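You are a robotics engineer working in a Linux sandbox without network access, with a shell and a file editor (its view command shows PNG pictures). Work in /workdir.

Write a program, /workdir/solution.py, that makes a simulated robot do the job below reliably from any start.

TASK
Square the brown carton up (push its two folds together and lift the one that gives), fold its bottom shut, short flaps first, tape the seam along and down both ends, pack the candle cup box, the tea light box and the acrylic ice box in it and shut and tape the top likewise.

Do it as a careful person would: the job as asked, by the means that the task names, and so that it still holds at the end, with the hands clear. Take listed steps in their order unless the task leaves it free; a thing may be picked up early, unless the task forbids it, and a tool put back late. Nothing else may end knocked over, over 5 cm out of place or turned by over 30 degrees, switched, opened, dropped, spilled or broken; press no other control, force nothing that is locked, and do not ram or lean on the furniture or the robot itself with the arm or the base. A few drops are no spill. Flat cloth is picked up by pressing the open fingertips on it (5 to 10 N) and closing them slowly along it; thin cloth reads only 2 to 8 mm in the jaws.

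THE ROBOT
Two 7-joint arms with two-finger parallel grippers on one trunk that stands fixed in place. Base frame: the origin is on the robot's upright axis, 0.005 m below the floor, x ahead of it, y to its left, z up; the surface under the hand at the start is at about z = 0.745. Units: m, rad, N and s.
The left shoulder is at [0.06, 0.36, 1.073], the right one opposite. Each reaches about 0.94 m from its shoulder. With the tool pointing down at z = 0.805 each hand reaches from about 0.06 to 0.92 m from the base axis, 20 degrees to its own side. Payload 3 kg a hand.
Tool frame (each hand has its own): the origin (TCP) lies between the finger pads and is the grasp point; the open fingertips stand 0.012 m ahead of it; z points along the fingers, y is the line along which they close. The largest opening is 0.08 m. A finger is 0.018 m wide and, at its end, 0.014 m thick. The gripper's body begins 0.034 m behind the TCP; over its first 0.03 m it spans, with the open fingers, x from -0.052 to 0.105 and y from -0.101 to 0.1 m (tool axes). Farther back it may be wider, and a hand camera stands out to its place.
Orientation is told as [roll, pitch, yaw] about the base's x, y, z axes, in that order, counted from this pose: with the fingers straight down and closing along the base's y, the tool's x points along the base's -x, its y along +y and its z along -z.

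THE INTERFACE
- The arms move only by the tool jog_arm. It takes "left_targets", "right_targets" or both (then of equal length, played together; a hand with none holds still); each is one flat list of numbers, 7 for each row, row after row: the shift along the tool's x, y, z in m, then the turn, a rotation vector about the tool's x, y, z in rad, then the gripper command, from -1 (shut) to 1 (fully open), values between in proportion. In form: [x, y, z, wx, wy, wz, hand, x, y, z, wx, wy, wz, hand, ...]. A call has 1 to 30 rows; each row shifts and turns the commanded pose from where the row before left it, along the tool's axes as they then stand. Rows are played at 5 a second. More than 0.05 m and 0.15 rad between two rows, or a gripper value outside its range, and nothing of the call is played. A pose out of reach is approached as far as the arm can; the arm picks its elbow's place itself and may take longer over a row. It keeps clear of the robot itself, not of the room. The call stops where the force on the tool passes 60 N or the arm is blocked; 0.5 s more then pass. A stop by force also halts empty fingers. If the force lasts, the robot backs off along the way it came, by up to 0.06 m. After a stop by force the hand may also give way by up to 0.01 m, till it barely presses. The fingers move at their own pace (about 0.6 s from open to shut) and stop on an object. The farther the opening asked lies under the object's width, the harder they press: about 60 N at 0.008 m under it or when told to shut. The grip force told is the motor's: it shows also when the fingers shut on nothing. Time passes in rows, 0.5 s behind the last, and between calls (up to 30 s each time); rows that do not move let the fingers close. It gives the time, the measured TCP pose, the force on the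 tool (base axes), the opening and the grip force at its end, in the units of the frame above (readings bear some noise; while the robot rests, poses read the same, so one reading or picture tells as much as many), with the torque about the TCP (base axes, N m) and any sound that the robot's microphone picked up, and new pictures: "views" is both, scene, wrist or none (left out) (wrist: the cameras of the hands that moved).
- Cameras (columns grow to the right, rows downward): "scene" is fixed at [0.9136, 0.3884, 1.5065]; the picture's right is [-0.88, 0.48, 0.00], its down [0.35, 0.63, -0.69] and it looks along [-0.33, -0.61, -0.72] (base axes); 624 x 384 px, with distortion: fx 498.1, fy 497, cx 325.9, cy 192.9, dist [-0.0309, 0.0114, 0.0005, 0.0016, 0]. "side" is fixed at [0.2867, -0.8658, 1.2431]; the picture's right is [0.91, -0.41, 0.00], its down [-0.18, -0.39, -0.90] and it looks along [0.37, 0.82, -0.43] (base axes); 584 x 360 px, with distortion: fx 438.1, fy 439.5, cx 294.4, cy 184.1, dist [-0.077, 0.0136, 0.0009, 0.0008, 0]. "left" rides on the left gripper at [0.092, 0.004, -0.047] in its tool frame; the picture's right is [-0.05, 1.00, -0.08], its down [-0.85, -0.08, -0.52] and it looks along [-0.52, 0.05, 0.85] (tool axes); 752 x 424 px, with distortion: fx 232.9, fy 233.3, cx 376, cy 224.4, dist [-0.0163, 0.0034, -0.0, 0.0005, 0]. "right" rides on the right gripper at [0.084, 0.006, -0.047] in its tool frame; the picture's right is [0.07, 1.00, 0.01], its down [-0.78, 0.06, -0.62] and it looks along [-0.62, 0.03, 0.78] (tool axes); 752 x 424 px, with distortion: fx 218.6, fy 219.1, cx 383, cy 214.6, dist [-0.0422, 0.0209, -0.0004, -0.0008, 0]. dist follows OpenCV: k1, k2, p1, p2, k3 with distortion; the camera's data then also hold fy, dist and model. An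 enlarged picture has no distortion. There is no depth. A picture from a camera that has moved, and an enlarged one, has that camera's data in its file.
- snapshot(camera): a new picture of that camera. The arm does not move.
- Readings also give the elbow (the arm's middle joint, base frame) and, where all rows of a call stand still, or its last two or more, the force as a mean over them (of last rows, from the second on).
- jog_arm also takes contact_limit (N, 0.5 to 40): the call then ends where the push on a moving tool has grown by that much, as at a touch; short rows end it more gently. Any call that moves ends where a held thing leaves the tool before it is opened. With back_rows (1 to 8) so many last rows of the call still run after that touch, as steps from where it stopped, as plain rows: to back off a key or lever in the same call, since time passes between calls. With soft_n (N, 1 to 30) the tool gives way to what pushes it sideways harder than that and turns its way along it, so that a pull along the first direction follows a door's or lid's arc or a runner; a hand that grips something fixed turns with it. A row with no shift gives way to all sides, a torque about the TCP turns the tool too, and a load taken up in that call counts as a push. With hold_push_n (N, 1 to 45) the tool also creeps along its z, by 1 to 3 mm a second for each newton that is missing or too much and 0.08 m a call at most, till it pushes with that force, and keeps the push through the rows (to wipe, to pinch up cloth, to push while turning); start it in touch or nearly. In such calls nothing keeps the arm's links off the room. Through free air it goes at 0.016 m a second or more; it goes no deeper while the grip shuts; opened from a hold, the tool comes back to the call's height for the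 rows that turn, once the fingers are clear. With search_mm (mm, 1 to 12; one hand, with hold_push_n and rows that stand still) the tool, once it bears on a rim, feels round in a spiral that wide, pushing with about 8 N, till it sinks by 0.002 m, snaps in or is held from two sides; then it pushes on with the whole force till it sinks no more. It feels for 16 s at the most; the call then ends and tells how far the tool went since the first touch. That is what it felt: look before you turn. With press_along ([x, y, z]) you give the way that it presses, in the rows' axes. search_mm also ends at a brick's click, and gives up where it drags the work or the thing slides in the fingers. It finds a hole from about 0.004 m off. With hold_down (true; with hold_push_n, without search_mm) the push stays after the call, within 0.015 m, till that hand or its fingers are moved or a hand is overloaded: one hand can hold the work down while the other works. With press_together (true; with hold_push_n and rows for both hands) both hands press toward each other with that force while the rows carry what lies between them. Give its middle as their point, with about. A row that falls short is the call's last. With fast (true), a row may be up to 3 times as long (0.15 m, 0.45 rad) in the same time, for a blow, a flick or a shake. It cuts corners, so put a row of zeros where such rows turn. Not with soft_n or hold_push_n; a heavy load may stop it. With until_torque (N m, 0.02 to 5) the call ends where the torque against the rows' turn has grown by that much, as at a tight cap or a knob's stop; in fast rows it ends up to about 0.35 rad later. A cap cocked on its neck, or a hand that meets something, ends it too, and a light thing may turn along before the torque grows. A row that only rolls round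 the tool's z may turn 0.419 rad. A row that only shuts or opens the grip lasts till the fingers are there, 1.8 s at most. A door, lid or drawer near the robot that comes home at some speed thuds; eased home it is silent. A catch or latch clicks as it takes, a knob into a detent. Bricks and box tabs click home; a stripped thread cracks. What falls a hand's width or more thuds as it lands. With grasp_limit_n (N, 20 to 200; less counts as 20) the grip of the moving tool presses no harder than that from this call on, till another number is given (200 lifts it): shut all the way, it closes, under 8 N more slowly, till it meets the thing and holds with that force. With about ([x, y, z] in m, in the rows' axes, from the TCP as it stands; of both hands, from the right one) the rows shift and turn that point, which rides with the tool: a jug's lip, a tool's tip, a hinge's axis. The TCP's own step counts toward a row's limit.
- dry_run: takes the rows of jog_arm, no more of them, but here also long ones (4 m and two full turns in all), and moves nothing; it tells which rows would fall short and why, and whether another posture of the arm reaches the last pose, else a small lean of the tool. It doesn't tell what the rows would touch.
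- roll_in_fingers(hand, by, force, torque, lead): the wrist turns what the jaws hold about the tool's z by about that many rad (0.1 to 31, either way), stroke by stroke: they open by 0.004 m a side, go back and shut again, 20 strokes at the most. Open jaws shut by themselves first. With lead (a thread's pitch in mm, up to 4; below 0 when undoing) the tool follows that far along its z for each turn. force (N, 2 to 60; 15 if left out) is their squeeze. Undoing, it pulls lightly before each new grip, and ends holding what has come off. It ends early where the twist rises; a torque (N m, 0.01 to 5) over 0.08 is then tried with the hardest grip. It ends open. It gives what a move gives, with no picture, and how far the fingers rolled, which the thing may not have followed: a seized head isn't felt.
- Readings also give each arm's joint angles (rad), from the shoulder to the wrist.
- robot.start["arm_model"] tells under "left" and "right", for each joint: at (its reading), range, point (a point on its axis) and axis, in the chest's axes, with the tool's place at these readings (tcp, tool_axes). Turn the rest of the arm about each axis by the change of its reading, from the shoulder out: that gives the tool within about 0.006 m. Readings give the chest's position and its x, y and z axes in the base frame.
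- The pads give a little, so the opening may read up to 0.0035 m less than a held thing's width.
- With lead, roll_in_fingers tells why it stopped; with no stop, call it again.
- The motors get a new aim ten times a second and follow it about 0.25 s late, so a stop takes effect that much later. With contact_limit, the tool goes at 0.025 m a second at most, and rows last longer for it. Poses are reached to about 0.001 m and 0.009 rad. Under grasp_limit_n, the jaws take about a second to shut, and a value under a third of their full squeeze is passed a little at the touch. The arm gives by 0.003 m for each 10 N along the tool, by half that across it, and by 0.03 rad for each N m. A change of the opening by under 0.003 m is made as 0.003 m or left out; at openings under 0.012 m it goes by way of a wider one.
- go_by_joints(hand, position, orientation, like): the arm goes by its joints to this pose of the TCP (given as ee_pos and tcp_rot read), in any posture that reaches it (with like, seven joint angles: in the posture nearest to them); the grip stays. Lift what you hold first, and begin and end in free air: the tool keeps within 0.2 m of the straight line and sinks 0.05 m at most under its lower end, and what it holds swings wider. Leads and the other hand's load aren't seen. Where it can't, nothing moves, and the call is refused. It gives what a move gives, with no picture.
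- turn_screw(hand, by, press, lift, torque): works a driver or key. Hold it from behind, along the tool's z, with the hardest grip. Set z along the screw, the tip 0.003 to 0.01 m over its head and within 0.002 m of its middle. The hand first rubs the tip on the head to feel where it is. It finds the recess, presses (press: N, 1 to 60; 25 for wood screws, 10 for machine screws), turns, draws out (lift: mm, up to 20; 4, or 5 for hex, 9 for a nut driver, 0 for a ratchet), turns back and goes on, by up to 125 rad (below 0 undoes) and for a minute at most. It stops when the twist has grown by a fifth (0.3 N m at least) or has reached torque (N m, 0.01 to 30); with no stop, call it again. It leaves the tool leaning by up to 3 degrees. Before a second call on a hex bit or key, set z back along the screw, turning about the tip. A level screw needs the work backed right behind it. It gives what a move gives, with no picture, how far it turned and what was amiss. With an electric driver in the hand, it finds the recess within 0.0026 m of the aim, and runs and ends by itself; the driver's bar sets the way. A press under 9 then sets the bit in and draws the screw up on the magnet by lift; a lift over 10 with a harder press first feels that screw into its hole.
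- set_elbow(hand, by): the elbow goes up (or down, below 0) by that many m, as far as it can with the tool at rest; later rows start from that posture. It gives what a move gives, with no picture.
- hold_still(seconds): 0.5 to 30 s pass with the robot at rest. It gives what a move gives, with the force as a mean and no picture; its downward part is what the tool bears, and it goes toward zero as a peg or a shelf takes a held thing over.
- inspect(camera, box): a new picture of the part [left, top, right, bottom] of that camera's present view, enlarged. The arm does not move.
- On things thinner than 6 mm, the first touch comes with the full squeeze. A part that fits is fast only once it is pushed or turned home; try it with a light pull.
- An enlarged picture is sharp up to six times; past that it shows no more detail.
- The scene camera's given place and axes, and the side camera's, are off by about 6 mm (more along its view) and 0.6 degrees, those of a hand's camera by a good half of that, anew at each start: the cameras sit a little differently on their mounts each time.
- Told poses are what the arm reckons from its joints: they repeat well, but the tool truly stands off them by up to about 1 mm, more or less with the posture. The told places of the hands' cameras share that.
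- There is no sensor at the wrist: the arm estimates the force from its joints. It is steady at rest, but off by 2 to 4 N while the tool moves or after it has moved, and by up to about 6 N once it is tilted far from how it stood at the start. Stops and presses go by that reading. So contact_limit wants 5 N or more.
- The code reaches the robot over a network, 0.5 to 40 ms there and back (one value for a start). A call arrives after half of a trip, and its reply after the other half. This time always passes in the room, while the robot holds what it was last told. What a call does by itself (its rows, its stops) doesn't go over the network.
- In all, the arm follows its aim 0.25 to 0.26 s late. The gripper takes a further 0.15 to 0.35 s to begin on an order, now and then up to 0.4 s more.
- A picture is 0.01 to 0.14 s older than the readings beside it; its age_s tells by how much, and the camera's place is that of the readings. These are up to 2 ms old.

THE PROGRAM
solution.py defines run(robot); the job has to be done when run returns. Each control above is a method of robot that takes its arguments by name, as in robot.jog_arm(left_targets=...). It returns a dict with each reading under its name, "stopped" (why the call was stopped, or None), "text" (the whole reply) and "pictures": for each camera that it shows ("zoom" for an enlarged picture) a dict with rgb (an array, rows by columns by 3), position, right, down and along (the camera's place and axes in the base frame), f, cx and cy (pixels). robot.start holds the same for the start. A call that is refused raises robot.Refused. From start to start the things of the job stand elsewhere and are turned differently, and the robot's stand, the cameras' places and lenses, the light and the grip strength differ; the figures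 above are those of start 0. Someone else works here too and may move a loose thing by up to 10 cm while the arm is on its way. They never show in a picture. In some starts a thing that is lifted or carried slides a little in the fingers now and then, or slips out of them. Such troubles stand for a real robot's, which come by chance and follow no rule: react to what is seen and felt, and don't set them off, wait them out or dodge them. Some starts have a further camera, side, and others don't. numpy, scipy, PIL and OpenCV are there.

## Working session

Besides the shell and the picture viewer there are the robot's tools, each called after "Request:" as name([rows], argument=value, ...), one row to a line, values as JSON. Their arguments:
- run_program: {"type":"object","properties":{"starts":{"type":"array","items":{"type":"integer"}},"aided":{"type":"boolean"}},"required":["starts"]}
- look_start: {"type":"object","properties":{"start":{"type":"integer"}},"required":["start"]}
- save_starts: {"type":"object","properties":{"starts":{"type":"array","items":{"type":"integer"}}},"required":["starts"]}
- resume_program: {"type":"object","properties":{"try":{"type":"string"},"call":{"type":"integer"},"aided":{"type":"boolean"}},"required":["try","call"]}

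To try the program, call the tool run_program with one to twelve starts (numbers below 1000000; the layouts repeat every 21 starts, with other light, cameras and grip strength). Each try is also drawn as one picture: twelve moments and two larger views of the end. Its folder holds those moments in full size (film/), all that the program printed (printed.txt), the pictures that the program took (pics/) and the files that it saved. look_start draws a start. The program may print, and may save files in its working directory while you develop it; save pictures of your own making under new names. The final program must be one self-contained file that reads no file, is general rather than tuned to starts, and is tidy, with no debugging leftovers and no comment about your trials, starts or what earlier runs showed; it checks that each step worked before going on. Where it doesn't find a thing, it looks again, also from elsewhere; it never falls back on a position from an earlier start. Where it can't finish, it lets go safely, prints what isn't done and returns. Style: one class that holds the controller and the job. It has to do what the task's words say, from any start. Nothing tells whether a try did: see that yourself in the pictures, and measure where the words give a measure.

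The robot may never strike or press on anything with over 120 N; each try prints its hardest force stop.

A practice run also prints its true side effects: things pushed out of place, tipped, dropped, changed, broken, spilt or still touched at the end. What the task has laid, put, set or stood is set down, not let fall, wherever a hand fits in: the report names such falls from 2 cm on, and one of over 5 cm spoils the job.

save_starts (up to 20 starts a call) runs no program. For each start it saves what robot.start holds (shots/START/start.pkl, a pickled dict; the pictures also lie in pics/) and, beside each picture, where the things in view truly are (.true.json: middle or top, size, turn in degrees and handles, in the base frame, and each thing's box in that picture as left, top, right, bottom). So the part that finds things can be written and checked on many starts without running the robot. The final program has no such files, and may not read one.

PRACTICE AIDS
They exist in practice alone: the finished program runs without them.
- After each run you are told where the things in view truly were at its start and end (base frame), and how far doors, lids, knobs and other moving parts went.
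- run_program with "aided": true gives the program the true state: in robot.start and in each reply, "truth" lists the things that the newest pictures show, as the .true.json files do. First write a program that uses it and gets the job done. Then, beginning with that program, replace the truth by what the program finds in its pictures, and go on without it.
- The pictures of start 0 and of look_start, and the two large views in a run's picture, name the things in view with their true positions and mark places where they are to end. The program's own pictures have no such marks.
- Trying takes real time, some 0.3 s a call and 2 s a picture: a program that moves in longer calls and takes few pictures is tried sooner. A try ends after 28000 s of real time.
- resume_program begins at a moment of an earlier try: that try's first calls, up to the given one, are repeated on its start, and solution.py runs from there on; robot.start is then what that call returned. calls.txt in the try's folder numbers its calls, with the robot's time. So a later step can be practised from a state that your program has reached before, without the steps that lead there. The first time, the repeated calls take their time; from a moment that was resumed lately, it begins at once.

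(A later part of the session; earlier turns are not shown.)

View /workdir/tmp/a.png

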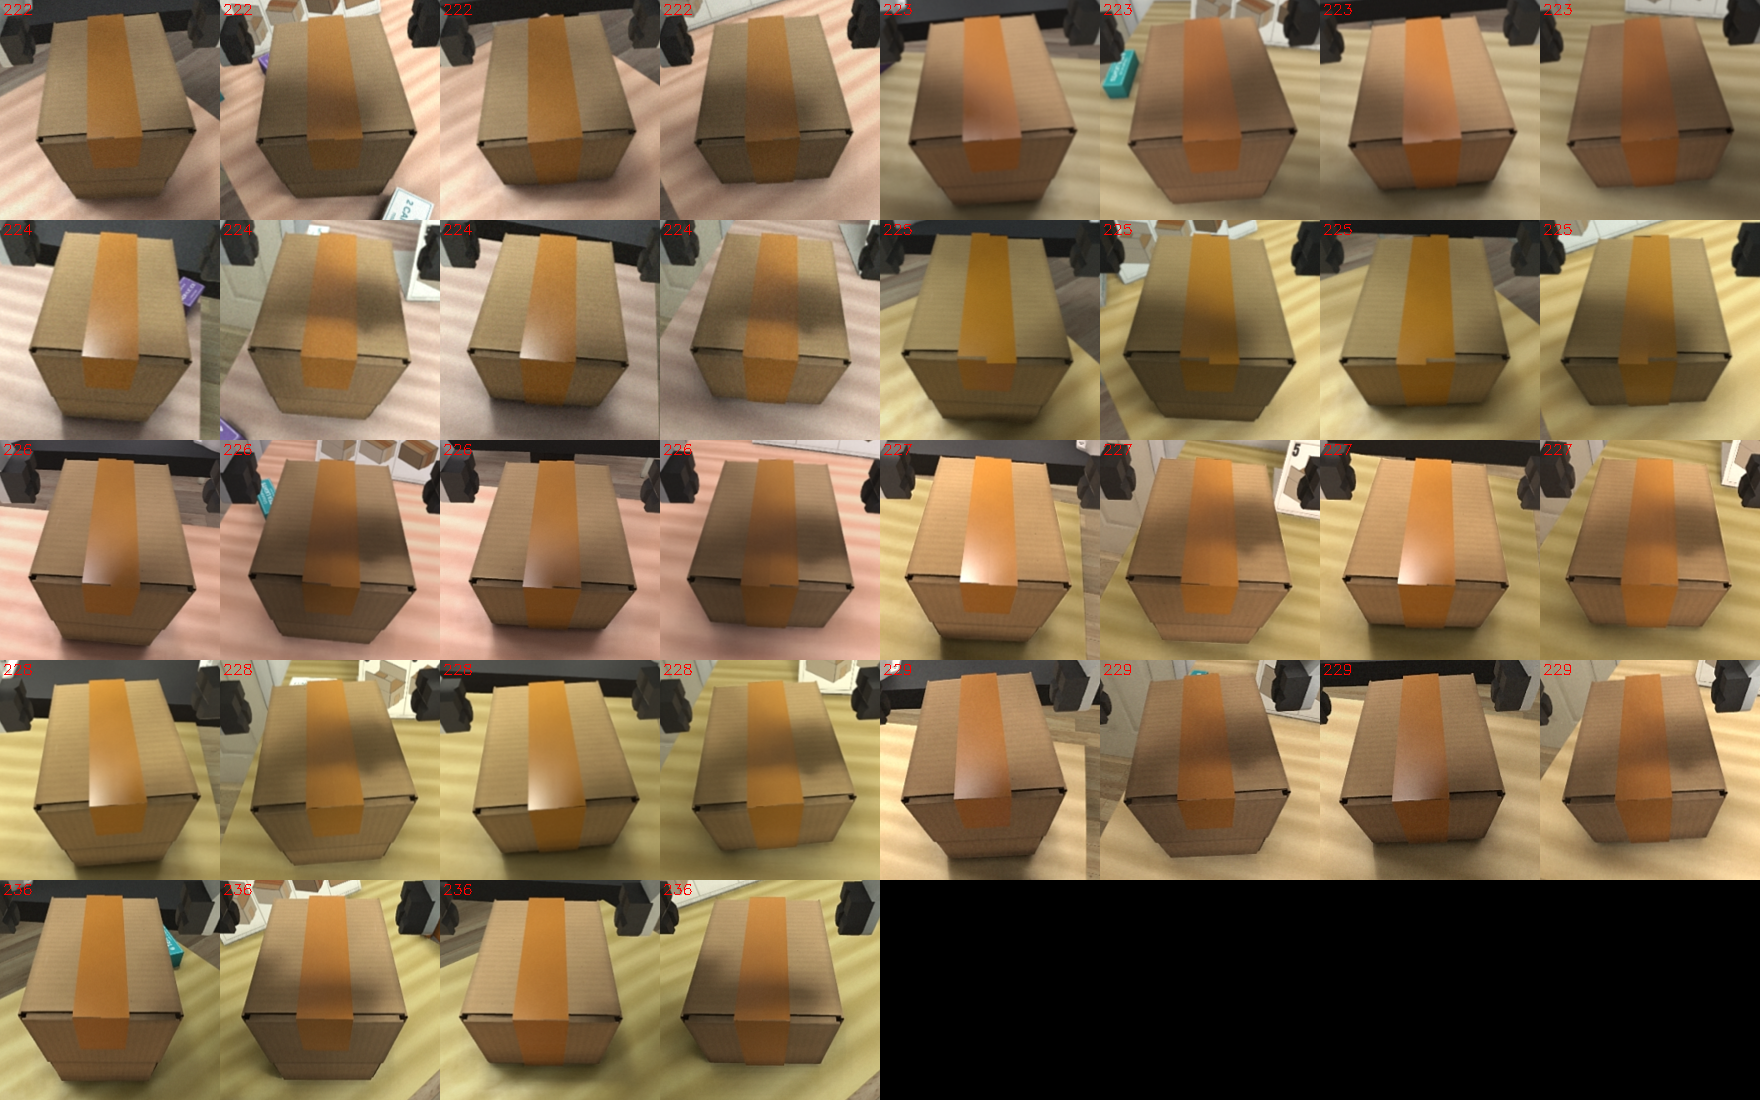

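View /workdir/tmp/b.png

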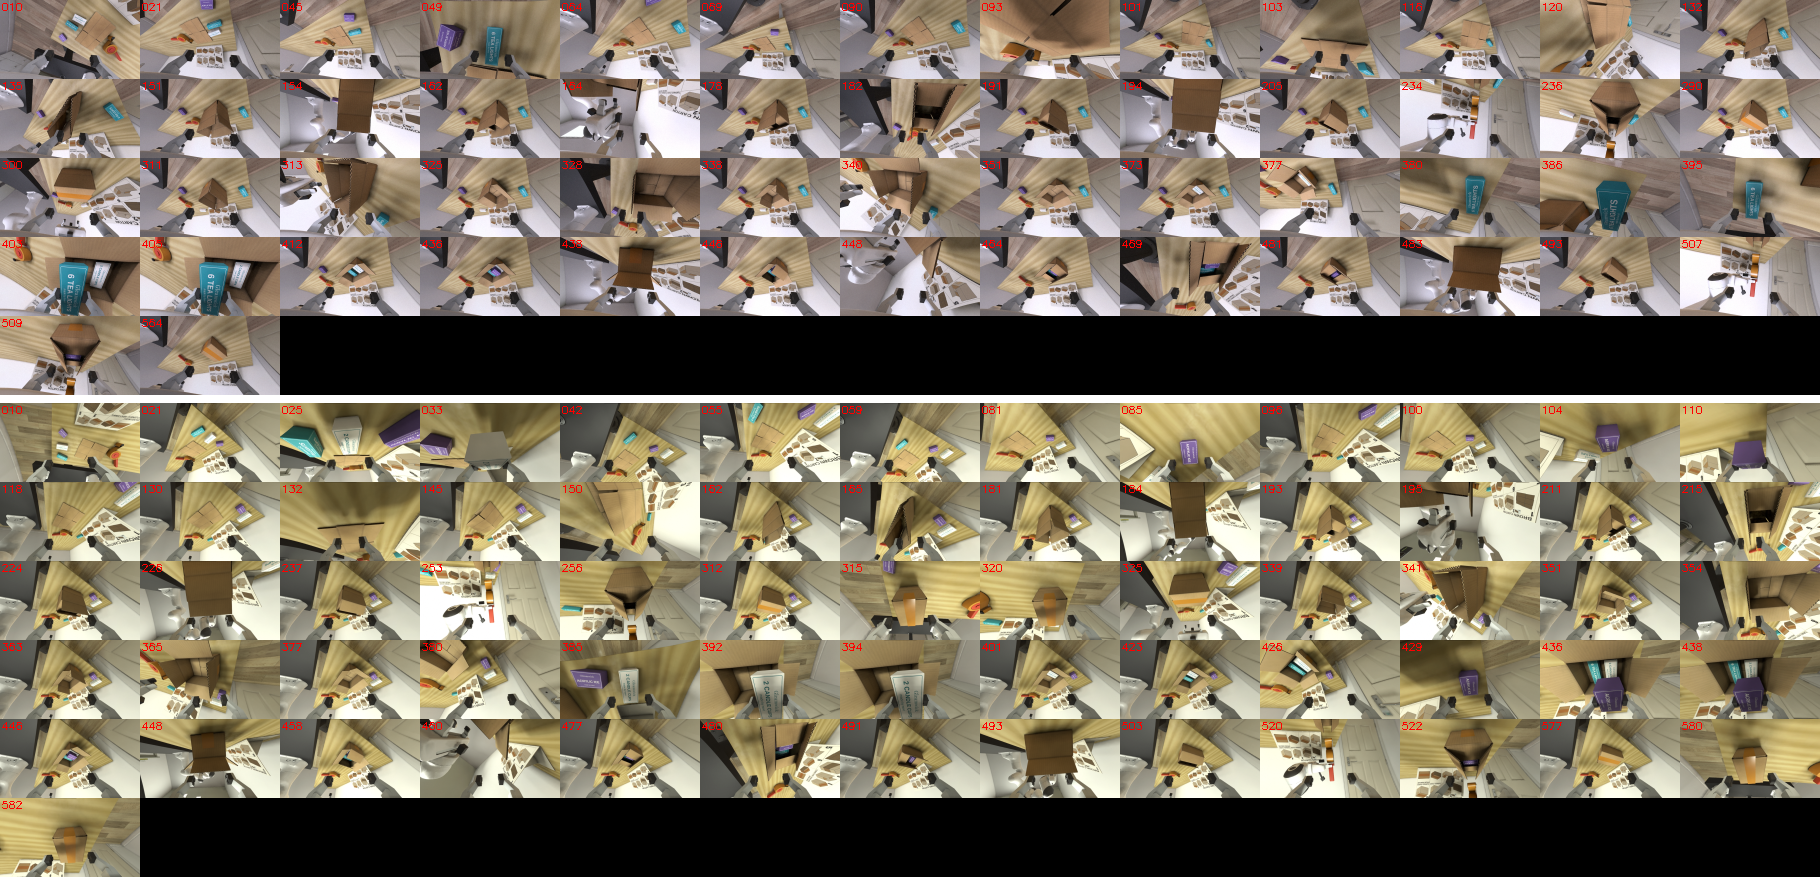

